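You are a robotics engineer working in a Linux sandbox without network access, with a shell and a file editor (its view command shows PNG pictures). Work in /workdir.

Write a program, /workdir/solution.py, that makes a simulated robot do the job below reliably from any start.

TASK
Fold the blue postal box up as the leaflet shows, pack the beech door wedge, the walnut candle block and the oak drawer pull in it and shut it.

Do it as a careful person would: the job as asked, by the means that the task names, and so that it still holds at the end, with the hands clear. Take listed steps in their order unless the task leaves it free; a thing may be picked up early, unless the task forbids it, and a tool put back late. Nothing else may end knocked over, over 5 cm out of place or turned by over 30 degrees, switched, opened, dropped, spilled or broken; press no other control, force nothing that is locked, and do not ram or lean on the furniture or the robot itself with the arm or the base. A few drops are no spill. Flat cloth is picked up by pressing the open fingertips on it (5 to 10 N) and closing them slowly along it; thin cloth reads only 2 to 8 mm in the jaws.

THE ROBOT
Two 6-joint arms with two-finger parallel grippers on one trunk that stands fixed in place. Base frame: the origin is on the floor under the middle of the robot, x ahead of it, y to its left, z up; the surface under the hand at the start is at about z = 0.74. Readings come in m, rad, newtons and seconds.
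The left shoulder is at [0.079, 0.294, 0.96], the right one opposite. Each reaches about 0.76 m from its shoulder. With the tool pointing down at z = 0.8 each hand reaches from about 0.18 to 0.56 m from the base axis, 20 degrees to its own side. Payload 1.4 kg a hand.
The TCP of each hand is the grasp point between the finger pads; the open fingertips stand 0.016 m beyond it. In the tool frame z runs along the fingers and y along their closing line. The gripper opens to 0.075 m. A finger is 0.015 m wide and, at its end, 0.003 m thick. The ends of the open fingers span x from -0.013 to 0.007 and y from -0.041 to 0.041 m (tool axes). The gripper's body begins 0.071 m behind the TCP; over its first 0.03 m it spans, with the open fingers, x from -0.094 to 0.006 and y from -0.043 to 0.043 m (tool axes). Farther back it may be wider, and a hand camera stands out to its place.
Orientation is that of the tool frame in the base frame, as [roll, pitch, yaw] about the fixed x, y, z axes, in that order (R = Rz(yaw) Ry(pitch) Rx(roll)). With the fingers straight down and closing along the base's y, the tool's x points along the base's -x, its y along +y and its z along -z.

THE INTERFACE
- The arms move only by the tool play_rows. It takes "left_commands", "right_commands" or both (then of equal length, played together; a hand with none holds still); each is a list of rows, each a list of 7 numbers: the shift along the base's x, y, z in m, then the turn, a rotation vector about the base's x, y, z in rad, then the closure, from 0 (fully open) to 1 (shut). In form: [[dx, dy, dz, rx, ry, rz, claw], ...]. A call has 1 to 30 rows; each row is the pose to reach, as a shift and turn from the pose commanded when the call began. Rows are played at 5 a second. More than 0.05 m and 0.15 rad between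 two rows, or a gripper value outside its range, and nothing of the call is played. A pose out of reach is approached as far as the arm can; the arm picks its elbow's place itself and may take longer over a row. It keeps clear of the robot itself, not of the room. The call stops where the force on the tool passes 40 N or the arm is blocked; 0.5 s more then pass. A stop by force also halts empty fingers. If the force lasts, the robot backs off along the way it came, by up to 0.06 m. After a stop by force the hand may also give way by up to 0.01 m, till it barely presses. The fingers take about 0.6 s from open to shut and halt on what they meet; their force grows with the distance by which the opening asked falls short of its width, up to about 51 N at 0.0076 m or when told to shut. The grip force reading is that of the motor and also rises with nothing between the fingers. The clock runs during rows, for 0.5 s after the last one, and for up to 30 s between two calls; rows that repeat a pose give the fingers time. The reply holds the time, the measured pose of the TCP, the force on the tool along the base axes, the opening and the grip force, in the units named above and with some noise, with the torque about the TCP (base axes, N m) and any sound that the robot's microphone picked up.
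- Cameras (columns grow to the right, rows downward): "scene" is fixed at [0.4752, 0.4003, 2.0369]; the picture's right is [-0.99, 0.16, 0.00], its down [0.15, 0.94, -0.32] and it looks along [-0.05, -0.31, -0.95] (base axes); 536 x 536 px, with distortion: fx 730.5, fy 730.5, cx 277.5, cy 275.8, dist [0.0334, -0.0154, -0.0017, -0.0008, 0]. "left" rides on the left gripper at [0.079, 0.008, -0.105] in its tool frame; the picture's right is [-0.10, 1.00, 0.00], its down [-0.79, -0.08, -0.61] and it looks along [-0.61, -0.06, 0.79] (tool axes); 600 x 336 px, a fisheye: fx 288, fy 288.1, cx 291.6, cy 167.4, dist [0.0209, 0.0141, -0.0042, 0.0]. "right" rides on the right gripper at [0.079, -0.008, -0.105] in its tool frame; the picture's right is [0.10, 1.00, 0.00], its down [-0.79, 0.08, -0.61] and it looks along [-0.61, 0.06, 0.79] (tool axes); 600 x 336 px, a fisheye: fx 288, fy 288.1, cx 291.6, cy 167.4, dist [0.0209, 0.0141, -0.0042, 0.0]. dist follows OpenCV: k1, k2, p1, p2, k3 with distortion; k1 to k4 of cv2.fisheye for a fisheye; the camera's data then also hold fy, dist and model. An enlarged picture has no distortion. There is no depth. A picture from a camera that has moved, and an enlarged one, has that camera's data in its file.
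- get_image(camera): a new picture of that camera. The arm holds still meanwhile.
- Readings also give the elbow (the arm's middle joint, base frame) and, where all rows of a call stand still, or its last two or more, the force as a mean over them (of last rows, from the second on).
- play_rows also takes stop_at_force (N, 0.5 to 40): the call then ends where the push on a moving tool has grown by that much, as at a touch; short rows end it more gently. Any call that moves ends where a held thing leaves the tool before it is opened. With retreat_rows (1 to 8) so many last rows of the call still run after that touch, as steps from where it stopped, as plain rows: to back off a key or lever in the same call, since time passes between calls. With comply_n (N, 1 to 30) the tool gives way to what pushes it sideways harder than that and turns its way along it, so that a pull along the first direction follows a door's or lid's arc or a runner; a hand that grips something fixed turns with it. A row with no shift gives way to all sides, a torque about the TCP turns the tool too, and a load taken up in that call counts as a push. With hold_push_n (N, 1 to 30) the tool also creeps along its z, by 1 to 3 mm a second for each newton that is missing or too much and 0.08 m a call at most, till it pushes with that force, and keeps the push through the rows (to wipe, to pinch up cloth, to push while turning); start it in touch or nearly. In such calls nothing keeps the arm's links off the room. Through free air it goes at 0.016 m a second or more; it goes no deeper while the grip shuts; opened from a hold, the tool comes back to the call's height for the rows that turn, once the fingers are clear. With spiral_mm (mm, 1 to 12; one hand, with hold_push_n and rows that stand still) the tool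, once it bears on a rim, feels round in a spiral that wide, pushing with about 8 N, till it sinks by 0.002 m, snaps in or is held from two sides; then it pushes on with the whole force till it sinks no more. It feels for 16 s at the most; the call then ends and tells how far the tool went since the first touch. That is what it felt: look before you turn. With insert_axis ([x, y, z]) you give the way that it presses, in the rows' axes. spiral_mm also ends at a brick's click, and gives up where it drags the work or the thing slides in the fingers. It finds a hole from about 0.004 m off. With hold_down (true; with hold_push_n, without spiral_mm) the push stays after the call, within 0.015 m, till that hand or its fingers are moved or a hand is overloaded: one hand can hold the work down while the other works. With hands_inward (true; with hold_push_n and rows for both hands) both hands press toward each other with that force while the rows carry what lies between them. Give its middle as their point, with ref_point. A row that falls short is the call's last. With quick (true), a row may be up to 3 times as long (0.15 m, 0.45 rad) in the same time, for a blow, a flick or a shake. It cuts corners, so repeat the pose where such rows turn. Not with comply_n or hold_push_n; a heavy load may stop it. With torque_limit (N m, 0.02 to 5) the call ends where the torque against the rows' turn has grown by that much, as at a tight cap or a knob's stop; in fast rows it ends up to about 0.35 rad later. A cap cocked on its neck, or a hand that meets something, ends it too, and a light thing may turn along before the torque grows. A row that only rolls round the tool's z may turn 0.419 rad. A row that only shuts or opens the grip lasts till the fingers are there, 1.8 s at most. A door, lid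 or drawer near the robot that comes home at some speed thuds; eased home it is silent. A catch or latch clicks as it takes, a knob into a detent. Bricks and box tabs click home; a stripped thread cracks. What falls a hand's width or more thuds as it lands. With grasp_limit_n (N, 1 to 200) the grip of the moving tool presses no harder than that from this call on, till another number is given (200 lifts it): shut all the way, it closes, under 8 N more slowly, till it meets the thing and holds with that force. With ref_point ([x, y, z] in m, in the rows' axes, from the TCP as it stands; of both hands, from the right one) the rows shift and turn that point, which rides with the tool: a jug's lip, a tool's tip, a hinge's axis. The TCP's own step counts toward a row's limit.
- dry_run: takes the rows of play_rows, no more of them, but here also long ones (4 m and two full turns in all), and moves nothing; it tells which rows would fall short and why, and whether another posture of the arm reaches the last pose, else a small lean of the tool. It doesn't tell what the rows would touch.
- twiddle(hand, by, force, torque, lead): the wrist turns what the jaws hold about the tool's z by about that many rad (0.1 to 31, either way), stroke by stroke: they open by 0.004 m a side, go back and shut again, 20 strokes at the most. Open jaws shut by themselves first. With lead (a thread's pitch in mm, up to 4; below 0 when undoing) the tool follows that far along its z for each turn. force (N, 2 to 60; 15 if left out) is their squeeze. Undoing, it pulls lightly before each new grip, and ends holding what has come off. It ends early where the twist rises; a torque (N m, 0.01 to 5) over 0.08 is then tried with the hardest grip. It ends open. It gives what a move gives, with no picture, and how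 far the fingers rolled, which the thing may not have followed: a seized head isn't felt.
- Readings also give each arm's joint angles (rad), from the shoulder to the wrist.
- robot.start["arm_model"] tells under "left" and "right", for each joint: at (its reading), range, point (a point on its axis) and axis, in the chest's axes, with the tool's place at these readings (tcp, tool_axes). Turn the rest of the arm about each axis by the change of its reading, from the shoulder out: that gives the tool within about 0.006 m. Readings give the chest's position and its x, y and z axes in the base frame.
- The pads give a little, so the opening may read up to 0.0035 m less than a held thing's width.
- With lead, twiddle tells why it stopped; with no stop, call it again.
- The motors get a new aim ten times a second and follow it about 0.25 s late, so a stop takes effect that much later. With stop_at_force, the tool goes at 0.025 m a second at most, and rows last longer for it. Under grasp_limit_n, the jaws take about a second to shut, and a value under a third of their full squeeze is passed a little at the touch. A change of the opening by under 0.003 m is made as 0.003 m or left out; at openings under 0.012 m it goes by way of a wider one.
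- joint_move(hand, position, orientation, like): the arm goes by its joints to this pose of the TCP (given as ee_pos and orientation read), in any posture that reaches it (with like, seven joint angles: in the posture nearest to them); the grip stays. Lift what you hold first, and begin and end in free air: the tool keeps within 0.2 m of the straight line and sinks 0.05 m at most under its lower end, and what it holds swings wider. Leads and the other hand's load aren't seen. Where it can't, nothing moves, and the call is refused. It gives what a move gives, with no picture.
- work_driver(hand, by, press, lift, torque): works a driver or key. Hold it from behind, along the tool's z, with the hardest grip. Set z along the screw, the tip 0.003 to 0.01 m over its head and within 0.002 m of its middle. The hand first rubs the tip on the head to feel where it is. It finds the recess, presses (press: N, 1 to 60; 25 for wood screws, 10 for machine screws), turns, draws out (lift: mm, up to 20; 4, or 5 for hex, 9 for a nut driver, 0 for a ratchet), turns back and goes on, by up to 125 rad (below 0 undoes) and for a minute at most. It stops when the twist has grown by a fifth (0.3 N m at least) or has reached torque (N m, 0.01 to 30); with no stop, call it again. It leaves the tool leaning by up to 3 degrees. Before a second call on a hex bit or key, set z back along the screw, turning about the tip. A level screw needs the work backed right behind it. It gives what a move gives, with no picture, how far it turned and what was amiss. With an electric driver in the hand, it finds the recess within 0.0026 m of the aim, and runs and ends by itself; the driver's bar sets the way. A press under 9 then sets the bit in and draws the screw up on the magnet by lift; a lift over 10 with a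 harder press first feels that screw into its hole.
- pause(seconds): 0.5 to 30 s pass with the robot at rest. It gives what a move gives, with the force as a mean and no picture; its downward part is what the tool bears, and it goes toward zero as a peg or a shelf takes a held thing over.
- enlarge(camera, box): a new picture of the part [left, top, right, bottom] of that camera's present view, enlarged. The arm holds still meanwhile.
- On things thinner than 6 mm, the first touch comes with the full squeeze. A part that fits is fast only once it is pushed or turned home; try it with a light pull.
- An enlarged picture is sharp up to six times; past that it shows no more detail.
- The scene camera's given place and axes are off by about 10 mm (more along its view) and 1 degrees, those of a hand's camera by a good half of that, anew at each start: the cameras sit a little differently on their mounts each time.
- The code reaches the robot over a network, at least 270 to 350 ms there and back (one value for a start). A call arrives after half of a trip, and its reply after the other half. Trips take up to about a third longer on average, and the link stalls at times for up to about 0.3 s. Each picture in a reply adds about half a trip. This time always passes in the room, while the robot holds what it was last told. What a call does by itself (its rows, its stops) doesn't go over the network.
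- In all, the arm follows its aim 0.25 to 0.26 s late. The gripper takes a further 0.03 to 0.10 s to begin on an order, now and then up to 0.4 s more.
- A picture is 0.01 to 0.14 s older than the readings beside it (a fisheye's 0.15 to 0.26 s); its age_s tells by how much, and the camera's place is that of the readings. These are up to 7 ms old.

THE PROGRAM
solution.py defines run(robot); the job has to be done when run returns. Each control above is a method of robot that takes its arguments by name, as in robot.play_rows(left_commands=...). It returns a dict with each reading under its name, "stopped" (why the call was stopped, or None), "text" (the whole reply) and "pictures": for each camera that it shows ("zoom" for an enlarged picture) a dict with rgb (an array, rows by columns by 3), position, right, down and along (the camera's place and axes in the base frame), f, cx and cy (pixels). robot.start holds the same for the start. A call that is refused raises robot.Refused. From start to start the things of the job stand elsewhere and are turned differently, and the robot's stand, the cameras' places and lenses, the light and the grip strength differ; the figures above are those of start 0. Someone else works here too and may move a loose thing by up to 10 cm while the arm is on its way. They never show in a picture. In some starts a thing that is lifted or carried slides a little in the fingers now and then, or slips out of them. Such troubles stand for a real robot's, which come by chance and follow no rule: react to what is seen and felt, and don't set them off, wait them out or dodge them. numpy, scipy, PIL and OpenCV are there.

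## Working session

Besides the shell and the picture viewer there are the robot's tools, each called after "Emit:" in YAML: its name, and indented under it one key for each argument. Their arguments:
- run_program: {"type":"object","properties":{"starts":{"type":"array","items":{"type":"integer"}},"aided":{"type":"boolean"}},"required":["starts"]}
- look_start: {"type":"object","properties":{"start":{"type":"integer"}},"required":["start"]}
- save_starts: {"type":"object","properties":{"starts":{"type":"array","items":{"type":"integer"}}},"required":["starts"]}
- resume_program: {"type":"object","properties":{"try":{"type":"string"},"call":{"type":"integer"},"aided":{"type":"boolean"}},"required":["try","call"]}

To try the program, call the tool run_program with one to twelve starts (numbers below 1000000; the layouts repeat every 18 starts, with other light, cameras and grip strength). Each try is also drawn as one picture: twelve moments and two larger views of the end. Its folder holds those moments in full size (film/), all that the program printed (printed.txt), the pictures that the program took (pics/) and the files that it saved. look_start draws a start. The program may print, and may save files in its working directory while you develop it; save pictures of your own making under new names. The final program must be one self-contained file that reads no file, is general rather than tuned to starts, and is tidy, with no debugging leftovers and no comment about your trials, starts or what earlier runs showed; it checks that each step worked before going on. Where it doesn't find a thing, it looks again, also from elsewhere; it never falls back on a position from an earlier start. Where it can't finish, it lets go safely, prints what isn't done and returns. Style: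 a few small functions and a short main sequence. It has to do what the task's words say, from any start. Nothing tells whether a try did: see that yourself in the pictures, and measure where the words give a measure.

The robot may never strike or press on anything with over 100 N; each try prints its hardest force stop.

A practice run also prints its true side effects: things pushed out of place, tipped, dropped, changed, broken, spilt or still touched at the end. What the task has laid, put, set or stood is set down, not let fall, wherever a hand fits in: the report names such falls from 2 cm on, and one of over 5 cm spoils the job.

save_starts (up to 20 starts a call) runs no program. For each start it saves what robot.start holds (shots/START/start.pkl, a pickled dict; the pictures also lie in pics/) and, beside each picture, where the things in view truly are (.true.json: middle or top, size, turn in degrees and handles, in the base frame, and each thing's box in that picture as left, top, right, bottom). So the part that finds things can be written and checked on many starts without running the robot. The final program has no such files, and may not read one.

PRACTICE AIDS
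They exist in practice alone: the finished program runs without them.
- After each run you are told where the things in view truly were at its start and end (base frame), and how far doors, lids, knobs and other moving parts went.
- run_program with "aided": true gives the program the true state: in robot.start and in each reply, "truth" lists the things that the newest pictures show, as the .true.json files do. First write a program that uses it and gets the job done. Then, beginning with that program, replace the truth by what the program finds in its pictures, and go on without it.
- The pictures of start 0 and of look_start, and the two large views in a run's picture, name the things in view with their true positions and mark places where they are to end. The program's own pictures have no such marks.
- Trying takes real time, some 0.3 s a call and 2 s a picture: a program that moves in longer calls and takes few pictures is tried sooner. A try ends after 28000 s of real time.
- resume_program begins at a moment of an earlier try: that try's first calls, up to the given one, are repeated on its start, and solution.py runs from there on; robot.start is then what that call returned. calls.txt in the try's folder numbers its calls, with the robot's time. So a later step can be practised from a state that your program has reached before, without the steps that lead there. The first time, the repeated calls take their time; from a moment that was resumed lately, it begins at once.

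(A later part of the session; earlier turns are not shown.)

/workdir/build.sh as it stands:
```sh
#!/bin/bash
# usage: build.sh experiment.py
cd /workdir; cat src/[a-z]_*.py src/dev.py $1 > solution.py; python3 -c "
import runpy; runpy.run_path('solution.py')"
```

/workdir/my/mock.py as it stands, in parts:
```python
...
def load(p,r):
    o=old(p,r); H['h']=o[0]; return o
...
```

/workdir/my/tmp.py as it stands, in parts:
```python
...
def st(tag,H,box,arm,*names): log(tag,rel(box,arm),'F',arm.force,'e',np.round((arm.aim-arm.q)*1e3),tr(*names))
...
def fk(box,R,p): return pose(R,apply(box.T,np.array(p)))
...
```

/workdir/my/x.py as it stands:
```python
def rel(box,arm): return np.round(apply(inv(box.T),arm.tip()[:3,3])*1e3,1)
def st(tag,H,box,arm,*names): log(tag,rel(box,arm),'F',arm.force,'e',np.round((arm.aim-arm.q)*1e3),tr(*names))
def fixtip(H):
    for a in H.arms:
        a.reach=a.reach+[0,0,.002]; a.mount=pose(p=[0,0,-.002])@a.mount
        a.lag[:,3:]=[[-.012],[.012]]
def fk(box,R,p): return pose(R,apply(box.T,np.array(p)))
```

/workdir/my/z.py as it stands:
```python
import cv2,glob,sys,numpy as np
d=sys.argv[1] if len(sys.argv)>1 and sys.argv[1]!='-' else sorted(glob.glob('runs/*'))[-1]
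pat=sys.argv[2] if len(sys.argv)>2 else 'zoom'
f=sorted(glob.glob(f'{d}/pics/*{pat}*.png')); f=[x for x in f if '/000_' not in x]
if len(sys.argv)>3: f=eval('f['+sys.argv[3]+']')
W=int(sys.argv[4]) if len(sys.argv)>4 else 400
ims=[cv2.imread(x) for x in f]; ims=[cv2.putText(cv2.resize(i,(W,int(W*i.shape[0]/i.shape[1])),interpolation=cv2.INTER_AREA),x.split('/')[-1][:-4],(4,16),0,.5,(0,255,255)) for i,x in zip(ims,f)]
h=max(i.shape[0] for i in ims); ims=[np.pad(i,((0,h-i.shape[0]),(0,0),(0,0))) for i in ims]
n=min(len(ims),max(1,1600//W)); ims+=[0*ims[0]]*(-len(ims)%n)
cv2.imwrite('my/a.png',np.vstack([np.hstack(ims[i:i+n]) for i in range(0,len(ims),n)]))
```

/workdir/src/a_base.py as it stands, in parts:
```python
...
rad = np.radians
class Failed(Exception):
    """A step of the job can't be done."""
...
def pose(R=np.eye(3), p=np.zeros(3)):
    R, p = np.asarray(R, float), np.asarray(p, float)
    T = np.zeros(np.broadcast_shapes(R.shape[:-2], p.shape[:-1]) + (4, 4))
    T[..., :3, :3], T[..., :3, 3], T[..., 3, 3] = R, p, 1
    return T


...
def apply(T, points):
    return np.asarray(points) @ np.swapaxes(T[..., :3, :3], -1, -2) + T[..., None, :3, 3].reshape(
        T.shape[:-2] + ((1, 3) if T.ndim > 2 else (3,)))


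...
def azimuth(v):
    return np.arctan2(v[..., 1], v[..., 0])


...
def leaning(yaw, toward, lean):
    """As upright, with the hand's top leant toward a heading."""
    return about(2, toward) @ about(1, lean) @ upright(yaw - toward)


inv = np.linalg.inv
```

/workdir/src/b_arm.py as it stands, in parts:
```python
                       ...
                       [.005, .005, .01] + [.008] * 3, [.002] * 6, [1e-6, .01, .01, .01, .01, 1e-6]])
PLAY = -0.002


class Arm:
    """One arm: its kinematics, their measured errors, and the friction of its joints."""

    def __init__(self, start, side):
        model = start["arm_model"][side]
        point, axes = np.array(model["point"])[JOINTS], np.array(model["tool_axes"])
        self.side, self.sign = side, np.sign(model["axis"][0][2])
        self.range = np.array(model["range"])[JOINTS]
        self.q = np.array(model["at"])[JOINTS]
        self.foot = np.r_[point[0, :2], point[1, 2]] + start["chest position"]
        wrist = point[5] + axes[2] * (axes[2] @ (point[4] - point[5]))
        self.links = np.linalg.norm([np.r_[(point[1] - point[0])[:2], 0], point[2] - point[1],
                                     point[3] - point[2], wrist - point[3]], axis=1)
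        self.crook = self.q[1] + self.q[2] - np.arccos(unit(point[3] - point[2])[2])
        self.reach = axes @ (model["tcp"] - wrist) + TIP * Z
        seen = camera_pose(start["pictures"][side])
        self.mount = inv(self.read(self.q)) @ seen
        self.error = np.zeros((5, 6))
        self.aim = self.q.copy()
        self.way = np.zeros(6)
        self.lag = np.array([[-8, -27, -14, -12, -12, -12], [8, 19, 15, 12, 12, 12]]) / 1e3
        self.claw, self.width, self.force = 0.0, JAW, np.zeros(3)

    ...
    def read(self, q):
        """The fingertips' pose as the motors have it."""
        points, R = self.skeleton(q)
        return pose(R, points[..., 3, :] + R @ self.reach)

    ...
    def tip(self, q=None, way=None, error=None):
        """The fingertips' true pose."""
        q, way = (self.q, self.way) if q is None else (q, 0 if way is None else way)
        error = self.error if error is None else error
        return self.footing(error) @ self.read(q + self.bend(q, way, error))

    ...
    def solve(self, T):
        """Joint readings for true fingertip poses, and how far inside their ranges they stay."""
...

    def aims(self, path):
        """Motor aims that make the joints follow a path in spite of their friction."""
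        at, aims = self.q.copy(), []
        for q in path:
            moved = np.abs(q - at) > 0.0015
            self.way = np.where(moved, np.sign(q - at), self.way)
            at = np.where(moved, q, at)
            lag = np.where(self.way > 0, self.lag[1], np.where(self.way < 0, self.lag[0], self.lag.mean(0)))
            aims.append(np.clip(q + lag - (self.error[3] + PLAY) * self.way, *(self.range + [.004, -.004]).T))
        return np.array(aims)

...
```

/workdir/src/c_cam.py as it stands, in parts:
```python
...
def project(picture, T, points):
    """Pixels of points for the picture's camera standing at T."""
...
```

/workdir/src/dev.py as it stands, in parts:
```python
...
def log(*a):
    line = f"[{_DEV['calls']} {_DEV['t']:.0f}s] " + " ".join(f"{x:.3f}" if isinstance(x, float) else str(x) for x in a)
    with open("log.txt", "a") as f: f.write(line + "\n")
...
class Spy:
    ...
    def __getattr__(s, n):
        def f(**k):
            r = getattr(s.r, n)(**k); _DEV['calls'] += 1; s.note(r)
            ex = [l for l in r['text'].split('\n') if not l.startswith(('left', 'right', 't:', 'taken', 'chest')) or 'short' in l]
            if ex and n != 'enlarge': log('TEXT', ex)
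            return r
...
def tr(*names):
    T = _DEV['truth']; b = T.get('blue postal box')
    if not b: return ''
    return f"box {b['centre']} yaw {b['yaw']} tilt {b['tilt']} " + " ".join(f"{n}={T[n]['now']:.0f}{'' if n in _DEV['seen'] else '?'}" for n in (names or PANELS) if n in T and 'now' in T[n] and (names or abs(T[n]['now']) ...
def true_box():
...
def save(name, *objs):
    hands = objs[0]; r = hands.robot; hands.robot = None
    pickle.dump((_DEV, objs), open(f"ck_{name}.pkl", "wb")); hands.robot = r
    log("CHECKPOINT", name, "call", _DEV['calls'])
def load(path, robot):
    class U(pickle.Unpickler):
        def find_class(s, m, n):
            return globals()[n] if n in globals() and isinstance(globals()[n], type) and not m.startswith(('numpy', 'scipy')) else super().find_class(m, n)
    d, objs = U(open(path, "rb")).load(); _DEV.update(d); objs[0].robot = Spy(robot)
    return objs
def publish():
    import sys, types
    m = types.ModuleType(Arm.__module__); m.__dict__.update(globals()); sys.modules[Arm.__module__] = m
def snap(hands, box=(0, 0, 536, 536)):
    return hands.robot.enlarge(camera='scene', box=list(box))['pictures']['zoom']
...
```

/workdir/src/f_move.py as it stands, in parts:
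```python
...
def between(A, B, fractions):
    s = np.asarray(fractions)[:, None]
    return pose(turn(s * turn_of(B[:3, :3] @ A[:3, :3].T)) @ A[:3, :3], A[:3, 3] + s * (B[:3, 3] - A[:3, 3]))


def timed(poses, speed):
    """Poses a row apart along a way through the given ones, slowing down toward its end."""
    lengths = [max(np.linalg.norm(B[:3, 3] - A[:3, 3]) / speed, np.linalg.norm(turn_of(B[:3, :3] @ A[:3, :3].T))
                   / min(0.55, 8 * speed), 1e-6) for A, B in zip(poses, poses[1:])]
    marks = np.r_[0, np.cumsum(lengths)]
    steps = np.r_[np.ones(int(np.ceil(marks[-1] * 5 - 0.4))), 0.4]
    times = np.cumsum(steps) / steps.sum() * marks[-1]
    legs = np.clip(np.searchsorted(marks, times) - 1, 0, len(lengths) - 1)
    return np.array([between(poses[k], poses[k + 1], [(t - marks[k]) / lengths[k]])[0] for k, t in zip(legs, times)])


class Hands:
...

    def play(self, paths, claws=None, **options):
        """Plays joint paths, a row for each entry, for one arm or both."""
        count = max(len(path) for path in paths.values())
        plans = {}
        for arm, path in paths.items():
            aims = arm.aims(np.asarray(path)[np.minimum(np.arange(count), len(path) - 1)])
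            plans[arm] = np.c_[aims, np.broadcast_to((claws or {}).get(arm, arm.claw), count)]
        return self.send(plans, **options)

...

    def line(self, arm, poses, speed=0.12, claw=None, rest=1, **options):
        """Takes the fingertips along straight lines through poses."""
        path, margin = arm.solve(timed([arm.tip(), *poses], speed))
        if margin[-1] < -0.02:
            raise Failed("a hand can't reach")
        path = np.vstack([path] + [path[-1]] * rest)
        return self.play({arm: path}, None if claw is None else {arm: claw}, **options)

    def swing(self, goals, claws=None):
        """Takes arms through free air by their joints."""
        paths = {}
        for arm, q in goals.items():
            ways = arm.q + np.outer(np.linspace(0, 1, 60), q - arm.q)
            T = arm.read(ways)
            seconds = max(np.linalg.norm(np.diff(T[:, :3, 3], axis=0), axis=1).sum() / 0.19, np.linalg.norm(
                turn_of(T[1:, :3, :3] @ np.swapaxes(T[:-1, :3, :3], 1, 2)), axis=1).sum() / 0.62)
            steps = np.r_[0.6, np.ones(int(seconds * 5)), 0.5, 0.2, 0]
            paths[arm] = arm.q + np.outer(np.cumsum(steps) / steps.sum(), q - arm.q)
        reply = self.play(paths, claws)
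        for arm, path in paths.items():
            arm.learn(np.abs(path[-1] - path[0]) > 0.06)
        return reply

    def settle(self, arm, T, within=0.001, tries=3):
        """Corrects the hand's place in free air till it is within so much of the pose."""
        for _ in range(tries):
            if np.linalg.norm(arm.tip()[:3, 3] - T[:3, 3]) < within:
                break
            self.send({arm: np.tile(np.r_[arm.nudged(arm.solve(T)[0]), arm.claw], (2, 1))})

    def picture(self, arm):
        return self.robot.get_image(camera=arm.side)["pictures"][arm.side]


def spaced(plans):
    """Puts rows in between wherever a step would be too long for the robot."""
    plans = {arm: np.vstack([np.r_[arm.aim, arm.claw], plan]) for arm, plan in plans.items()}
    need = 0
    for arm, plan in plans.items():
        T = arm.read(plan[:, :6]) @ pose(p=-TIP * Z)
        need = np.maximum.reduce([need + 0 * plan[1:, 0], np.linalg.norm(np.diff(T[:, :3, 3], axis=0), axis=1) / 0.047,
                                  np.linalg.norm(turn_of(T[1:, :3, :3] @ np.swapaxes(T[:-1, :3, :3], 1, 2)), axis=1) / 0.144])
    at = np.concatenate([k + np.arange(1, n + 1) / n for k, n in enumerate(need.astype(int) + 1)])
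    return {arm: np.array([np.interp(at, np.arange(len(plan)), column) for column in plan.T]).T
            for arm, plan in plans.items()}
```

View /workdir/my/a.png

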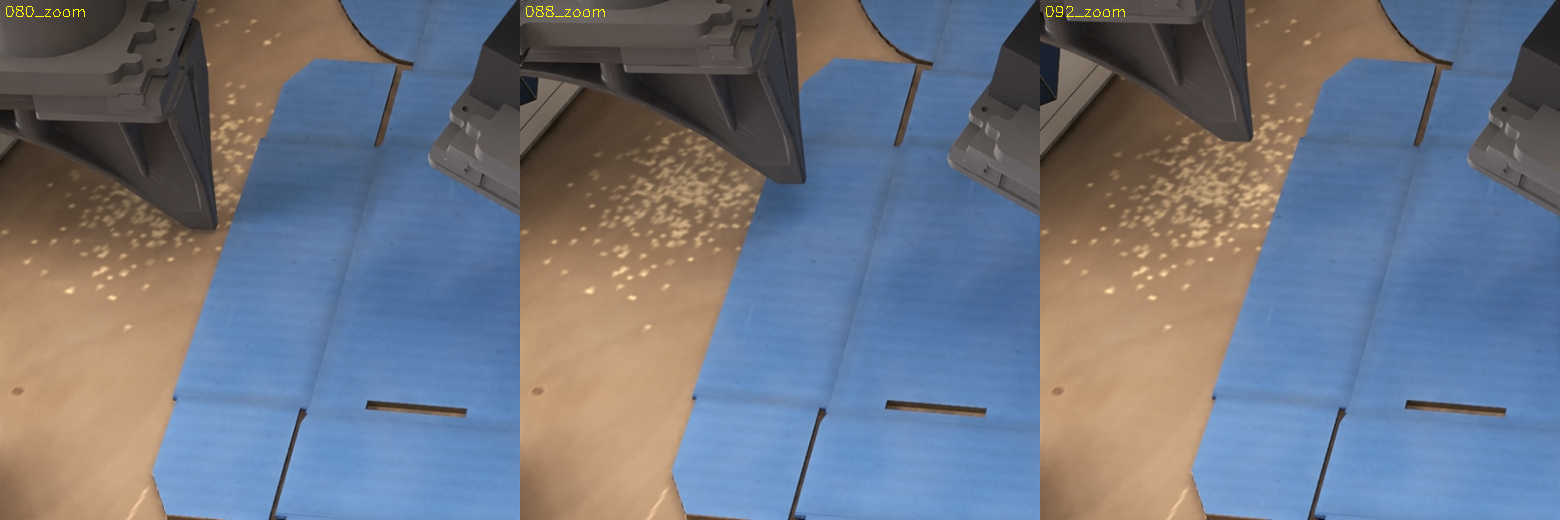

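```bash
cd /workdir; python3 - <<'E'
import re
p='src/b_arm.py'; s=open(p).read()
s=s.replace("PLAY = -0.002\n","PLAY = -0.002\nSTIFFNESS = np.array([80.0, 80, 80, 10, 10, 10])    # of the joints, N m / rad\n")
s=s.replace('''    def aims(self, path):''','''    def levers(self, q):
        """How the fingertips move with each joint."""
        nudged = self.read(q[..., None, :] + 1e-5 * np.eye(6))
        return (nudged[..., :3, 3] - self.read(q)[..., None, :3, 3]) / 1e-5

    def strain(self, q, push):
        """How far the aims must lie beyond the joints for the fingertips to push with a force."""
        return (self.levers(q) * np.asarray(push)[..., None, :]).sum(-1) / STIFFNESS

    def aims(self, path):''')
open(p,'w').write(s)
p='src/f_move.py'; s=open(p).read()
s=s.replace('''def timed(poses, speed):
    """Poses a row apart along a way through the given ones, slowing down toward its end."""''','''def timed(poses, speed):
    """Poses a row apart along a way through the given ones, and each one's place among those."""''')
s=s.replace('''    legs = np.clip(np.searchsorted(marks, times) - 1, 0, len(lengths) - 1)
    return np.array([between(poses[k], poses[k + 1], [(t - marks[k]) / lengths[k]])[0] for k, t in zip(legs, times)])
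''','''    places = np.interp(times, marks, np.arange(len(poses)))
    legs = np.minimum(places.astype(int), len(lengths) - 1)
    return np.array([between(poses[k], poses[k + 1], [s - k])[0] for k, s in zip(legs, places)]), places


def resampled(values, places):
    return np.array([np.interp(places, np.arange(len(values)), column) for column in np.transpose(values)]).T
''')
s=s.replace('''    def play(self, paths, claws=None, **options):''','''    def play(self, paths, claws=None, pushes=None, **options):''')
s=s.replace('''            aims = arm.aims(np.asarray(path)[np.minimum(np.arange(count), len(path) - 1)])
''','''            index = np.minimum(np.arange(count), len(path) - 1)
            path = np.asarray(path)[index]
            push = np.broadcast_to((pushes or {}).get(arm, 0.0), (index[-1] + 1, 3))[index]
            aims = np.clip(arm.aims(path) + arm.strain(path, push), *(arm.range + [.004, -.004]).T)
            arm.goal, arm.push = arm.tip(path[-1]), push[-1]
''')
s=s.replace('''    def line(self, arm, poses, speed=0.12, claw=None, rest=1, **options):
        """Takes the fingertips along straight lines through poses."""
        path, margin = arm.solve(timed([arm.tip(), *poses], speed))
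        if margin[-1] < -0.02:
            raise Failed("a hand can't reach")
        path = np.vstack([path] + [path[-1]] * rest)
        return self.play({arm: path}, None if claw is None else {arm: claw}, **options)
''','''    def line(self, arm, poses, speed=0.12, claw=None, rest=1, push=np.zeros(3), **options):
        """Takes the fingertips along straight lines through poses, pushing with a force at each."""
        steps, places = timed([arm.tip(), *poses], speed)
        path, margin = arm.solve(steps)
        if margin[-1] < -0.02:
            raise Failed("a hand can't reach")
        push = resampled(np.vstack([arm.push, np.broadcast_to(push, (len(poses), 3))]), places)
        index = np.minimum(np.arange(len(path) + rest), len(path) - 1)
        return self.play({arm: path[index]}, None if claw is None else {arm: claw}, {arm: push[index]}, **options)
''')
s=s.replace('''    return {arm: np.array([np.interp(at, np.arange(len(plan)), column) for column in plan.T]).T
            for arm, plan in plans.items()}''','''    return {arm: resampled(plan, at) for arm, plan in plans.items()}''')
open(p,'w').write(s)
p='src/b_arm.py'; s=open(p).read()
s=s.replace("    \"\"\"One arm: its kinematics, their measured errors, and the friction of its joints.\"\"\"\n","    \"\"\"One arm: its kinematics, their measured errors, and the friction of its joints.\"\"\"\n\n    push = np.zeros(3)\n")
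s=s.replace("aims.append(np.clip(q + lag - (self.error[3] + PLAY) * self.way, *(self.range + [.004, -.004]).T))","aims.append(q + lag - (self.error[3] + PLAY) * self.way)")
open(p,'w').write(s)
E
cat > my/e4.py <<'E'
def main(robot):
    H,box=load('/workdir/runs/009_start6/ck_atedge.pkl',robot)
    L,R=H.arms; yaw=azimuth(box.T[:3,0]); B=box.T[:3,:3]
    Rw=leaning(yaw,yaw+np.pi,rad(3))
    arc=lambda a,r:fk(box,Rw,[-.0925-r*np.cos(rad(a)),.02,.0015+r*np.sin(rad(a))])
    F=lambda a,f,t=0:B@(f*np.array([np.cos(rad(a)),0,-np.sin(rad(a))])+t*np.array([np.sin(rad(a)),0,np.cos(rad(a))]))
    H.line(R,[fk(box,Rw,[-.1435,.02,.001])],.02,push=F(0,3,-1),rest=3); st('pre3',H,box,R,'side-')
    H.line(R,[fk(box,Rw,[-.1435,.02,.001])],.02,push=F(0,6,-1),rest=3); st('pre6',H,box,R,'side-')
    save('pre',H,box)
    for a in (5,10,20,30):
        H.line(R,[arc(a,.051)],.03,push=F(a,6,.5),rest=2); st(f'arc {a}',H,box,R,'side-')
    snap(H,(150,230,280,360))
    save('lifted',H,box)
E
cat my/x.py my/e4.py > my/tmp.py; ./build.sh my/tmp.py; python3 my/mock.py 9
```

```text
[63 8s] arc 5 [-100.4   28.7    7.4] F [0 0 0] e [ -8. -23. -19. -12.  12.  12.] box [0.357, -0.018, 0.741] yaw 153.0 tilt 0 side-=0?
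[64 11s] TEXT ['']
[64 11s] arc 10 [-100.1   29.4   10.2] F [0 0 0] e [ -8. -23. -19. -12.  12.  12.] box [0.357, -0.018, 0.741] yaw 153.0 tilt 0 side-=0?
[65 14s] TEXT ['']
[65 14s] arc 20 [-99.2  30.5  15.7] F [0 0 0] e [ -8. -23. -19. -12.  12.  12.] box [0.357, -0.018, 0.741] yaw 153.0 tilt 0 side-=0?
[66 16s] TEXT ['']
[66 16s] arc 30 [-98.2  31.3  20.7] F [0 0 0] e [ -8. -23. -19. -12.  12.  12.] box [0.357, -0.018, 0.741] yaw 153.0 tilt 0 side-=0?
[67 16s] CHECKPOINT lifted call 67
```

Emit:
resume_program:
  try: "009_start6"
  call: 60
  aided: true

```text
start 6: the program ran to its end; ended at 150 s after 7 calls; force stops 0; side effects: post box is still touched; picture: runs/010_start6/film.png
truly, at the start (base frame, m): blue postal box middle [0.357, -0.019, 0.741], turned 153.0 degrees; beech door wedge middle [0.608, 0.043, 0.754], turned 100.0 degrees; blue postal box inside top [0.356, -0.02, 0.743], turned 153.0 degrees; walnut candle block middle [0.675, -0.045, 0.754], turned 155.0 degrees; oak drawer pull middle [0.562, 0.226, 0.754], turned 47.0 degrees; blue postal box right front ear middle [0.305, 0.128, 0.741], turned to -0.0 degrees (shut 90.0, open 0.0); blue postal box front wall middle [0.405, 0.077, 0.741], turned to -0.0 degrees (shut 90.0, open 0.0); blue postal box wall top middle [0.418, 0.103, 0.741], turned to -0.0 degrees (shut 90.0, open 0.0); blue postal box right side middle [0.256, 0.032, 0.741], turned to 0.0 degrees (shut 90.0, open 0.0); blue postal box inner wall middle [0.431, 0.128, 0.741], turned to -0.0 degrees (shut 90.0, open 0.0); blue postal box back wall middle [0.308, -0.115, 0.741], turned to -0.0 degrees (shut 90.0, open 0.0); blue postal box lid middle [0.262, -0.206, 0.741], turned to 0.0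 degrees (shut 90.0, open 0.0); blue postal box left back ear middle [0.409, -0.165, 0.741], turned to 0.0 degrees (shut 90.0, open 0.0); blue postal box left lid wing middle [0.352, -0.254, 0.741], turned to 0.0 degrees (shut 90.0, open 0.0); blue postal box right back ear middle [0.209, -0.064, 0.741], turned to 0.0 degrees (shut 90.0, open 0.0); blue postal box right lid wing middle [0.17, -0.163, 0.741], turned to 0.0 degrees (shut 90.0, open 0.0)
truly, at the end (base frame, m): blue postal box middle [0.357, -0.019, 0.741], turned 153.0 degrees; beech door wedge middle [0.608, 0.043, 0.754], turned 100.0 degrees; blue postal box inside top [0.357, -0.02, 0.743], turned 153.0 degrees; walnut candle block middle [0.675, -0.045, 0.754], turned 155.0 degrees; oak drawer pull middle [0.562, 0.226, 0.754], turned 47.0 degrees; blue postal box left side middle [0.458, -0.069, 0.742], turned to 0.2 degrees (shut 90.0, open 0.0); blue postal box front wall middle [0.406, 0.077, 0.741], turned to 0.0 degrees (shut 90.0, open 0.0); blue postal box right side middle [0.257, 0.032, 0.741], turned to 0.0 degrees (shut 90.0, open 0.0); blue postal box left back ear middle [0.409, -0.164, 0.742], turned to 0.0 degrees (shut 90.0, open 0.0); blue postal box right front ear middle [0.306, 0.128, 0.742], turned to 0.0 degrees (shut 90.0, open 0.0); blue postal box wall top middle [0.419, 0.103, 0.742], turned to -0.0 degrees (shut 90.0, open 0.0); blue postal box back wall middle [0.309, -0.114, 0.741], turned to 0.0 degrees (shut 90.0, open 0.0); blue postal box inner wall middle [0.432, 0.128, 0.742], turned to -0.0 degrees (shut 90.0, open 0.0); blue postal box left front ear middle [0.506, 0.027, 0.742], turned to 0.0 degrees (shut 90.0, open 0.0); blue postal box right back ear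 middle [0.209, -0.064, 0.742], turned to 0.0 degrees (shut 90.0, open 0.0); blue postal box left lid wing middle [0.352, -0.254, 0.742], turned to 0.0 degrees (shut 90.0, open 0.0)
truly, parts that move: blue postal box right front ear turns from 90 (shut) to 0 (open) degrees: -0 at the start, -0 to -0 on the way, 0 at the end; blue postal box front wall turns from 90 (shut) to 0 (open) degrees: -0 at the start, -0 to -0 on the way, 0 at the end; blue postal box wall top turns from 90 (shut) to 0 (open) degrees: -0 at the start, -0 to -0 on the way, -0 at the end; blue postal box right side turns from 90 (shut) to 0 (open) degrees: 0 at the start, 0 to 0 on the way, 0 at the end; blue postal box inner wall turns from 90 (shut) to 0 (open) degrees: -0 at the start, -0 to -0 on the way, -0 at the end; blue postal box back wall turns from 90 (shut) to 0 (open) degrees: -0 at the start, -0 to -0 on the way, 0 at the end; blue postal box lid turns from 90 (shut) to 0 (open) degrees: 0 at the start, 0 to 0 on the way, -0 at the end; blue postal box left back ear turns from 90 (shut) to 0 (open) degrees: 0 at the start, 0 to 0 on the way, 0 at the end
```

```bash
cd /workdir; cat > my/l.sh <<'E'
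#!/bin/bash
d=$(ls -d /workdir/runs/* | sort | tail -1); echo $d; grep -v "^$" $d/log.txt | sed -e 's/np.float64//g; s/  */ /g; s/\[ /[/g' | cut -c1-${2:-220} | tail -${1:-40}
E
chmod +x my/l.sh; my/l.sh
```

```text
/workdir/runs/010_start6
[61 138s] pre3 [-142.5 20.6 2.2] F [11.3 1.4 0.9] e [20. -6. 16. 37. -22. 8.] box [0.357, -0.018, 0.741] yaw 153.0 tilt 0 side-=0
[62 140s] pre6 [-140.2 17.7 1.6] F [-6.1 -5.2 3.3] e [16. 39. 4. 85. -74. -10.] box [0.357, -0.019, 0.741] yaw 153.0 tilt 0 side-=0
[62 140s] CHECKPOINT pre call 62
[63 142s] arc 5 [-140.2 21.8 2.4] F [15.2 0.9 -2.2] e [20. -19. 26. 115. -61. 11.] box [0.357, -0.019, 0.741] yaw 153.0 tilt 0 side-=0
[64 144s] arc 10 [-106.6 24.9 13.6] F [4.5 0.3 -1.4] e [1. -22. 4. 12. -13. 10.] box [0.357, -0.019, 0.741] yaw 153.0 tilt 0 side-=0
[65 146s] arc 20 [-97. 32.6 10.1] F [8.9 4. -2.3] e [-9. -38. 13. -13. 12. 10.] box [0.357, -0.019, 0.741] yaw 153.0 tilt 0 side-=0
[66 149s] arc 30 [-100.1 30.5 17.6] F [4. 1.3 -2.1] e [-5. -37. -6. -13. 14. 10.] box [0.357, -0.019, 0.741] yaw 153.0 tilt 0 side-=0
[67 149s] CHECKPOINT lifted call 67
```

```bash
cd /workdir; python3 - <<'E'
p='src/b_arm.py'; s=open(p).read()
s=s.replace("        self.aim = self.q.copy()\n","        self.aim, self.goal = self.q.copy(), self.q.copy()\n")
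s=s.replace("at, aims = self.q.copy(), []","at, aims = self.goal, []")
open(p,'w').write(s)
p='src/f_move.py'; s=open(p).read()
s=s.replace("arm.goal, arm.push = arm.tip(path[-1]), push[-1]","arm.goal, arm.push = path[-1], push[-1]")
s=s.replace("steps, places = timed([arm.tip(), *poses], speed)","steps, places = timed([arm.tip(arm.goal), *poses], speed)")
s=s.replace("ways = arm.q + np.outer(np.linspace(0, 1, 60), q - arm.q)","ways = np.linspace(arm.goal, q, 60)")
s=s.replace("paths[arm] = arm.q + np.outer(np.cumsum(steps) / steps.sum(), q - arm.q)","paths[arm] = arm.goal + np.outer(np.cumsum(steps) / steps.sum(), q - arm.goal)")
open(p,'w').write(s)
p='src/dev.py'; s=open(p).read()
s=s.replace("objs[0].robot = Spy(robot)\n","objs[0].robot = Spy(robot)\n    for a in objs[0].arms:\n        if np.shape(getattr(a, 'goal', 0)) != (6,): a.goal = a.q.copy()\n")
s=s.replace("{T[n]['now']:.0f}","{T[n]['now']:.1f}")
s=s.replace("if ex and n != 'enlarge'","if any(ex) and n != 'enlarge'")
open(p,'w').write(s)
E
cat > my/e4.py <<'E'
def main(robot):
    H,box=load('/workdir/runs/009_start6/ck_atedge.pkl',robot)
    L,R=H.arms; yaw=azimuth(box.T[:3,0]); B=box.T[:3,:3]
    F=lambda a,f,t=0:B@(f*np.array([np.cos(rad(a)),0,-np.sin(rad(a))])+t*np.array([np.sin(rad(a)),0,np.cos(rad(a))]))
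    H.line(R,[pose(p=[0,0,.04])@R.tip()])
    Rw=leaning(yaw+np.pi/2,yaw+np.pi,rad(15))
    s=np.sign(Rw[:,1]@-B[:,0]); off=pose(p=[0,-s*.0375,0])
    P=lambda u,z:fk(box,Rw,[u,.03,z])@off
    arc=lambda a,r:P(-.0865-r*np.cos(rad(a)),.002+r*np.sin(rad(a)))
    log('margin',R.solve(P(-.14,0)))
    def S(tag): log(tag,np.round(apply(inv(box.T),(R.tip()@inv(off))[:3,3])*1e3,1),'e',np.round((R.aim-R.q)*1e3),tr('side-'))
    H.line(R,[P(-.146,.04)],claw=0)
    H.line(R,[P(-.146,.008)],.06,rest=2); S('above'); H.settle(R,P(-.146,.008)); S('settled')
    H.line(R,[P(-.146,-.001)],.03); S('down')
    H.line(R,[P(-.1375,.000)],.02,push=F(0,4,-1),rest=3); S('pre4')
    H.line(R,[P(-.1375,.000)],.02,push=F(0,7,-1),rest=3); S('pre7')
    snap(H,(150,230,280,360))
    save('pre',H,box)
    for a in (2,5,8,12,20,30):
        H.line(R,[arc(a,.051)],.02,push=F(a,6,1),rest=2); S(f'arc {a}')
    snap(H,(150,230,280,360))
    save('lifted',H,box)
E
cat my/x.py my/e4.py > my/tmp.py; ./build.sh my/tmp.py; python3 my/mock.py 19 | grep -i -E "margin|error|Trace|line"
```

```text
[61 2s] margin (array([ 0.467,  1.121,  0.997,  1.158,  1.314, -0.588]), np.float64(0.37814199973502327))
```

Emit:
resume_program:
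  try: "009_start6"
  call: 60
  aided: true

```text
start 6: the program ran to its end; ended at 162 s after 14 calls; force stops 0; side effects: post box is still touched; picture: runs/011_start6/film.png
truly, at the start (base frame, m): blue postal box middle [0.357, -0.019, 0.741], turned 153.0 degrees; beech door wedge middle [0.608, 0.043, 0.754], turned 100.0 degrees; blue postal box inside top [0.356, -0.02, 0.743], turned 153.0 degrees; walnut candle block middle [0.675, -0.045, 0.754], turned 155.0 degrees; oak drawer pull middle [0.562, 0.226, 0.754], turned 47.0 degrees; blue postal box right front ear middle [0.305, 0.128, 0.741], turned to -0.0 degrees (shut 90.0, open 0.0); blue postal box front wall middle [0.405, 0.077, 0.741], turned to -0.0 degrees (shut 90.0, open 0.0); blue postal box wall top middle [0.418, 0.103, 0.741], turned to -0.0 degrees (shut 90.0, open 0.0); blue postal box right side middle [0.256, 0.032, 0.741], turned to 0.0 degrees (shut 90.0, open 0.0); blue postal box inner wall middle [0.431, 0.128, 0.741], turned to -0.0 degrees (shut 90.0, open 0.0); blue postal box back wall middle [0.308, -0.115, 0.741], turned to -0.0 degrees (shut 90.0, open 0.0); blue postal box lid middle [0.262, -0.206, 0.741], turned to 0.0 degrees (shut 90.0, open 0.0); blue postal box left back ear middle [0.409, -0.165, 0.741], turned to 0.0 degrees (shut 90.0, open 0.0); blue postal box left lid wing middle [0.352, -0.254, 0.741], turned to 0.0 degrees (shut 90.0, open 0.0); blue postal box right back ear middle [0.209, -0.064, 0.741], turned to 0.0 degrees (shut 90.0, open 0.0); blue postal box right lid wing middle [0.17, -0.163, 0.741], turned to 0.0 degrees (shut 90.0, open 0.0)
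truly, at the end (base frame, m): blue postal box middle [0.358, -0.019, 0.741], turned 153.0 degrees; beech door wedge middle [0.608, 0.043, 0.754], turned 100.0 degrees; blue postal box inside top [0.357, -0.02, 0.743], turned 153.0 degrees; walnut candle block middle [0.675, -0.045, 0.754], turned 155.0 degrees; oak drawer pull middle [0.562, 0.226, 0.754], turned 47.0 degrees; blue postal box left side middle [0.458, -0.069, 0.742], turned to 0.2 degrees (shut 90.0, open 0.0); blue postal box front wall middle [0.406, 0.077, 0.741], turned to 0.0 degrees (shut 90.0, open 0.0); blue postal box right side middle [0.257, 0.032, 0.741], turned to 0.0 degrees (shut 90.0, open 0.0); blue postal box left back ear middle [0.409, -0.165, 0.742], turned to 0.0 degrees (shut 90.0, open 0.0); blue postal box right front ear middle [0.306, 0.128, 0.742], turned to 0.0 degrees (shut 90.0, open 0.0); blue postal box wall top middle [0.419, 0.103, 0.742], turned to -0.0 degrees (shut 90.0, open 0.0); blue postal box back wall middle [0.309, -0.115, 0.741], turned to 0.0 degrees (shut 90.0, open 0.0); blue postal box inner wall middle [0.432, 0.128, 0.742], turned to -0.0 degrees (shut 90.0, open 0.0); blue postal box left front ear middle [0.506, 0.027, 0.742], turned to 0.0 degrees (shut 90.0, open 0.0); blue postal box right back ear middle [0.209, -0.064, 0.742], turned to 0.0 degrees (shut 90.0, open 0.0); blue postal box left lid wing middle [0.353, -0.254, 0.742], turned to 0.0 degrees (shut 90.0, open 0.0)
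truly, parts that move: blue postal box right front ear turns from 90 (shut) to 0 (open) degrees: -0 at the start, -0 to -0 on the way, 0 at the end; blue postal box front wall turns from 90 (shut) to 0 (open) degrees: -0 at the start, -0 to -0 on the way, 0 at the end; blue postal box wall top turns from 90 (shut) to 0 (open) degrees: -0 at the start, -0 to -0 on the way, -0 at the end; blue postal box right side turns from 90 (shut) to 0 (open) degrees: 0 at the start, 0 to 0 on the way, 0 at the end; blue postal box inner wall turns from 90 (shut) to 0 (open) degrees: -0 at the start, -0 to -0 on the way, -0 at the end; blue postal box back wall turns from 90 (shut) to 0 (open) degrees: -0 at the start, -0 to -0 on the way, 0 at the end; blue postal box lid turns from 90 (shut) to 0 (open) degrees: 0 at the start, 0 to 0 on the way, 0 at the end; blue postal box left back ear turns from 90 (shut) to 0 (open) degrees: 0 at the start, 0 to 0 on the way, 0 at the end
```

```bash
cd /workdir; my/l.sh; python3 my/z.py - zoom : 520
```

```text
/workdir/runs/011_start6
[61 138s] margin (array([0.467, 1.121, 0.997, 1.158, 1.314, -0.588]), (0.37814199973502327))
[63 144s] above [-146.1 29.8 8.4] e [7. 27. 9. -9. -10. -12.] box [0.357, -0.019, 0.741] yaw 153.0 tilt 0 side-=0.0
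[63 144s] settled [-146.1 29.8 8.4] e [7. 27. 9. -9. -10. -12.] box [0.357, -0.019, 0.741] yaw 153.0 tilt 0 side-=0.0
[64 146s] down [-146.1 29.9 2.5] e [8. 36. 6. -12. -10. -12.] box [0.358, -0.019, 0.741] yaw 153.0 tilt 0 side-=0.0
[65 148s] pre4 [-135.9 29.7 2.4] e [24. -8. 26. 31. -63. 28.] box [0.358, -0.019, 0.741] yaw 153.0 tilt 0 side-=-0.0
[66 150s] pre7 [-134.3 30.4 2.2] e [36. 1. 25. 79. -105. 38.] box [0.358, -0.019, 0.741] yaw 153.0 tilt 0 side-=-0.0
[67 150s] CHECKPOINT pre call 67
[68 152s] arc 2 [-110.4 30.3 11.9] e [12. -13. 5. 33. -39. 11.] box [0.357, -0.019, 0.741] yaw 153.0 tilt 0 side-=0.2
[69 154s] arc 5 [-109.9 30.8 12.1] e [12. -17. 4. 35. -39. 7.] box [0.358, -0.019, 0.741] yaw 153.0 tilt 0 side-=0.2
[70 155s] arc 8 [-110.1 30.5 13. ] e [13. -18. 3. 39. -39. 6.] box [0.358, -0.019, 0.741] yaw 153.0 tilt 0 side-=0.2
[71 157s] arc 12 [-109.5 30.6 13.1] e [14. -24. 4. 42. -36. 4.] box [0.358, -0.019, 0.741] yaw 153.0 tilt 0 side-=0.2
[72 159s] arc 20 [-108.8 32. 13.8] e [18. -22. 17. 64. -31. -13.] box [0.358, -0.019, 0.741] yaw 153.0 tilt 0 side-=0.2
[73 161s] arc 30 [-107.5 32.6 14.7] e [21. -34. 20. 67. -28. -21.] box [0.358, -0.019, 0.741] yaw 153.0 tilt 0 side-=0.2
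[74 161s] CHECKPOINT lifted call 74
```

View /workdir/my/a.png

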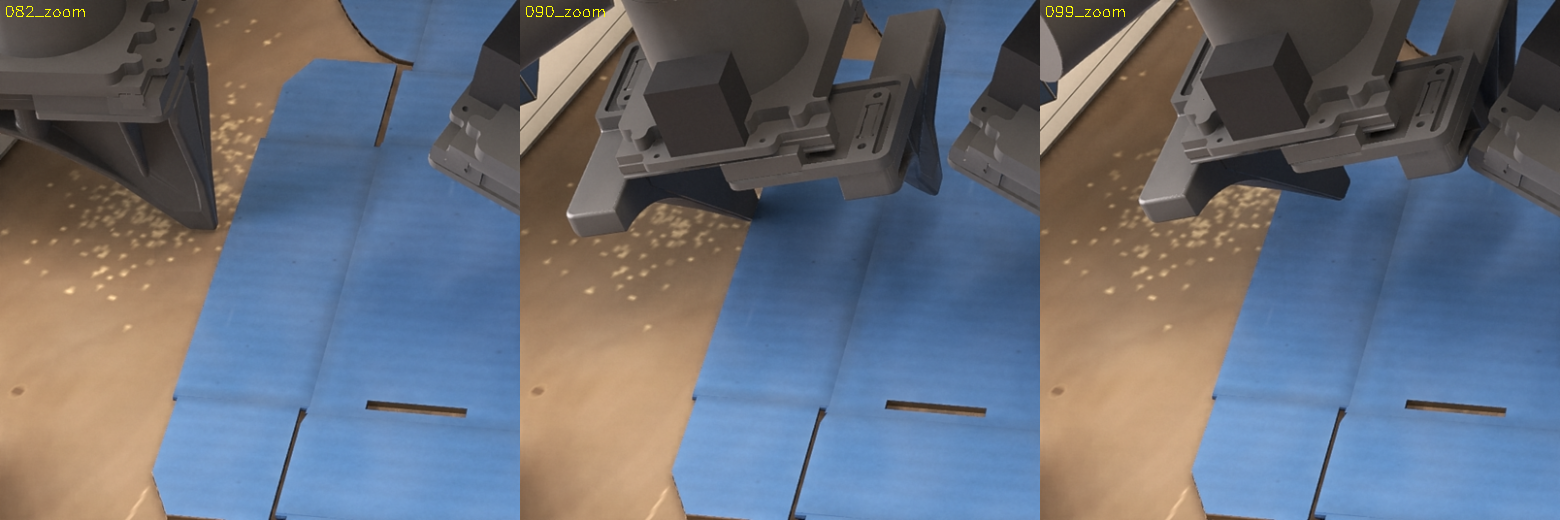

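```bash
cd /workdir; cat > my/e4.py <<'E'
def main(robot):
    H,box=load('/workdir/runs/009_start6/ck_atedge.pkl',robot)
    L,R=H.arms; yaw=azimuth(box.T[:3,0]); B=box.T[:3,:3]
    F=lambda a,f,t=0:B@(f*np.array([np.cos(rad(a)),0,-np.sin(rad(a))])+t*np.array([np.sin(rad(a)),0,np.cos(rad(a))]))
    H.line(R,[pose(p=[0,0,.04])@R.tip()])
    Rh=leaning(rad(-47+180),rad(110),rad(25))
    H.line(L,[pose(p=[0,0,.02])@L.tip(),fk(box,Rh,[.06,-.05,.02])]); H.line(L,[fk(box,Rh,[.06,-.05,.002])],.04,push=[0,0,-10])
    Rw=leaning(yaw+np.pi/2,yaw+np.pi,rad(15))
    s=np.sign(Rw[:,1]@-B[:,0]); off=pose(p=[0,-s*.0375,0])
    P=lambda u,z:fk(box,Rw,[u,.04,z])@off
    arc=lambda a,r:P(-.0865-r*np.cos(rad(a)),.002+r*np.sin(rad(a)))
    def S(tag): log(tag,np.round(apply(inv(box.T),(R.tip()@inv(off))[:3,3])*1e3,1),'e',np.round((R.aim-R.q)*1e3),tr('side-'))
    H.line(R,[P(-.125,.04)],claw=0)
    pic=H.picture(R)
    if pic is not None: x,y=project(pic,R.mount,np.array([0,s*.0375,0]))
    else: x=y=0
    Zm=lambda:H.robot.enlarge(camera='right',box=[int(x-40),int(y-40),int(x+40),int(y+40)])
    for u in (-.125,-.146):
        H.line(R,[pose(p=[0,0,.005])@R.tip(),P(u,.012)],.06,rest=2); S('above')
        for f in (1,4,8):
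            H.line(R,[P(u,.002)],.02,push=[0,0,-f]); S(f'down {f}')
        Zm()
    H.line(R,[P(-.146,.002)],.02,push=[0,0,-1]); S('ease')
    save('pre',H,box)
    for f in (2,3.5):
        H.line(R,[P(-.1375,.002)],.02,push=F(0,f,-1),rest=3); S(f'pre{f}'); Zm()
        for a in (1,2,4,7,12):
            H.line(R,[arc(a,.051)],.02,push=F(a,f,0),rest=1); S(f'arc {a}')
            if a in (2,7): Zm()
        H.line(R,[P(-.146,.015),P(-.146,.002)],.04,push=[[0,0,0],[0,0,-1.5]]); S('again')
E
cat my/x.py my/e4.py > my/tmp.py; ./build.sh my/tmp.py; python3 my/mock.py 19 | grep -i -E "margin|error|Trace|line"
```

```text
(no output)
```

Emit:
resume_program:
  try: "009_start6"
  call: 60
  aided: true

```text
start 6: the program ran to its end; ended at 188 s after 36 calls; force stops 0; side effects: post box is still touched; picture: runs/012_start6/film.png
truly, at the start (base frame, m): blue postal box middle [0.357, -0.019, 0.741], turned 153.0 degrees; beech door wedge middle [0.608, 0.043, 0.754], turned 100.0 degrees; blue postal box inside top [0.356, -0.02, 0.743], turned 153.0 degrees; walnut candle block middle [0.675, -0.045, 0.754], turned 155.0 degrees; oak drawer pull middle [0.562, 0.226, 0.754], turned 47.0 degrees; blue postal box right front ear middle [0.305, 0.128, 0.741], turned to -0.0 degrees (shut 90.0, open 0.0); blue postal box front wall middle [0.405, 0.077, 0.741], turned to -0.0 degrees (shut 90.0, open 0.0); blue postal box wall top middle [0.418, 0.103, 0.741], turned to -0.0 degrees (shut 90.0, open 0.0); blue postal box right side middle [0.256, 0.032, 0.741], turned to 0.0 degrees (shut 90.0, open 0.0); blue postal box inner wall middle [0.431, 0.128, 0.741], turned to -0.0 degrees (shut 90.0, open 0.0); blue postal box back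 wall middle [0.308, -0.115, 0.741], turned to -0.0 degrees (shut 90.0, open 0.0); blue postal box lid middle [0.262, -0.206, 0.741], turned to 0.0 degrees (shut 90.0, open 0.0); blue postal box left back ear middle [0.409, -0.165, 0.741], turned to 0.0 degrees (shut 90.0, open 0.0); blue postal box left lid wing middle [0.352, -0.254, 0.741], turned to 0.0 degrees (shut 90.0, open 0.0); blue postal box right back ear middle [0.209, -0.064, 0.741], turned to 0.0 degrees (shut 90.0, open 0.0); blue postal box right lid wing middle [0.17, -0.163, 0.741], turned to 0.0 degrees (shut 90.0, open 0.0)
truly, at the end (base frame, m): blue postal box middle [0.356, -0.019, 0.741], turned 152.0 degrees; beech door wedge middle [0.608, 0.043, 0.754], turned 100.0 degrees; blue postal box inside top [0.355, -0.021, 0.743], turned 152.0 degrees; walnut candle block middle [0.675, -0.045, 0.754], turned 155.0 degrees; oak drawer pull middle [0.562, 0.226, 0.754], turned 47.0 degrees; blue postal box left side middle [0.455, -0.072, 0.742], turned to 0.8 degrees (shut 90.0, open 0.0); blue postal box right front ear middle [0.307, 0.128, 0.742], turned to 0.1 degrees (shut 90.0, open 0.0); blue postal box right side middle [0.256, 0.033, 0.742], turned to 0.3 degrees (shut 90.0, open 0.0); blue postal box left back ear middle [0.405, -0.166, 0.742], turned to 0.1 degrees (shut 90.0, open 0.0); blue postal box front wall middle [0.406, 0.075, 0.742], turned to 0.1 degrees (shut 90.0, open 0.0); blue postal box wall top middle [0.419, 0.101, 0.742], turned to -0.0 degrees (shut 90.0, open 0.0); blue postal box inner wall middle [0.432, 0.126, 0.742], turned to -0.0 degrees (shut 90.0, open 0.0); blue postal box back wall middle [0.306, -0.114, 0.742], turned to 0.0 degrees (shut 90.0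, open 0.0); blue postal box left front ear middle [0.505, 0.024, 0.742], turned to 0.1 degrees (shut 90.0, open 0.0); blue postal box right back ear middle [0.207, -0.062, 0.742], turned to 0.0 degrees (shut 90.0, open 0.0); blue postal box left lid wing middle [0.347, -0.255, 0.742], turned to 0.0 degrees (shut 90.0, open 0.0)
truly, parts that move: blue postal box right front ear turns from 90 (shut) to 0 (open) degrees: -0 at the start, -0 to 0.1 on the way, 0.1 at the end; blue postal box front wall turns from 90 (shut) to 0 (open) degrees: -0 at the start, -0 to 0.1 on the way, 0.1 at the end; blue postal box wall top turns from 90 (shut) to 0 (open) degrees: -0 at the start, -0 to -0 on the way, -0 at the end; blue postal box right side turns from 90 (shut) to 0 (open) degrees: 0 at the start, 0 to 0.3 on the way, 0.3 at the end; blue postal box inner wall turns from 90 (shut) to 0 (open) degrees: -0 at the start, -0 to -0 on the way, -0 at the end; blue postal box back wall turns from 90 (shut) to 0 (open) degrees: -0 at the start, -0 to -0 on the way, 0 at the end; blue postal box lid turns from 90 (shut) to 0 (open) degrees: 0 at the start, 0 to 0 on the way, 0 at the end; blue postal box left back ear turns from 90 (shut) to 0 (open) degrees: 0 at the start, 0 to 0.1 on the way, 0.1 at the end
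```

```bash
cd /workdir; my/l.sh | sed 's/box .* tilt 0//'; python3 my/z.py - zoom 1: 400
```

```text
/workdir/runs/012_start6
[66 148s] above [-124.6 40.4 11.8] e [8. 21. 19. -19. -9. -11.]  side-=0.0
[67 150s] down 1 [-124.9 39.4 4.4] e [7. 31. 23. -30. -7. -12.]  side-=-0.0
[68 152s] down 4 [-125.8 38.7 3.8] e [7. 44. 29. -46. -2. -16.]  side-=-0.1
[69 153s] down 8 [-126.2 39.2 3.3] e [7. 64. 35. -72. 5. -21.]  side-=-0.1
[71 155s] above [-147.3 39.7 13. ] e [-6. 30. -25. 18. 11. -11.]  side-=-0.0
[72 157s] down 1 [-146.5 41. 1.5] e [-6. 28. 15. -21. 13. -9.]  side-=-0.0
[73 159s] down 4 [-147.2 40.6 1.4] e [-6. 44. 21. -39. 17. -12.]  side-=-0.0
[74 160s] down 8 [-148. 40.2 0.8] e [-6. 63. 29. -64. 24. -17.]  side-=-0.0
[76 162s] ease [-146.8 41.1 1.5] e [-6. 28. 15. -20. 11. -11.]  side-=-0.0
[76 162s] CHECKPOINT pre call 76
[77 164s] pre2 [-138.3 40.9 2.3] e [18. -16. 22. 8. -40. 16.]  side-=-0.0
[79 166s] arc 1 [-136.5 40.2 2.8] e [16. -18. 14. 43. -37. 15.]  side-=-0.0
[80 167s] arc 2 [-136.4 40.4 2.9] e [16. -20. 14. 44. -37. 15.]  side-=0.1
[82 169s] arc 4 [-136.3 41.2 2.5] e [16. -23. 11. 48. -39. 15.]  side-=0.2
[83 171s] arc 7 [-136.5 40.9 3.4] e [17. -26. 12. 51. -38. 15.]  side-=0.4
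[85 173s] arc 12 [-136.2 41.3 3.5] e [18. -35. 12. 57. -38. 16.]  side-=0.8
[86 175s] again [-146.2 40.5 1.8] e [-8. 31. 17. -25. 12. -11.]  side-=1.2
[87 177s] pre3.5 [-135.3 41.3 2.2] e [23. -12. 21. 28. -55. 22.]  side-=1.1
[89 179s] arc 1 [-135.3 41.3 2.2] e [23. -18. 18. 61. -57. 24.]  side-=1.1
[90 180s] arc 2 [-135.6 40.9 3. ] e [23. -17. 17. 63. -56. 24.]  side-=1.1
[92 182s] arc 4 [-135.2 41.5 2.7] e [23. -20. 15. 66. -56. 24.]  side-=1.1
[93 184s] arc 7 [-135.1 41.6 2.9] e [23. -23. 13. 71. -56. 24.]  side-=1.1
[95 186s] arc 12 [-134.2 43.4 2.7] e [24. -29. 7. 76. -56. 24.]  side-=1.3
[96 188s] again [-146.2 40.8 1.9] e [-9. 35. 10. -20. 9. -12.]  side-=0.8
```

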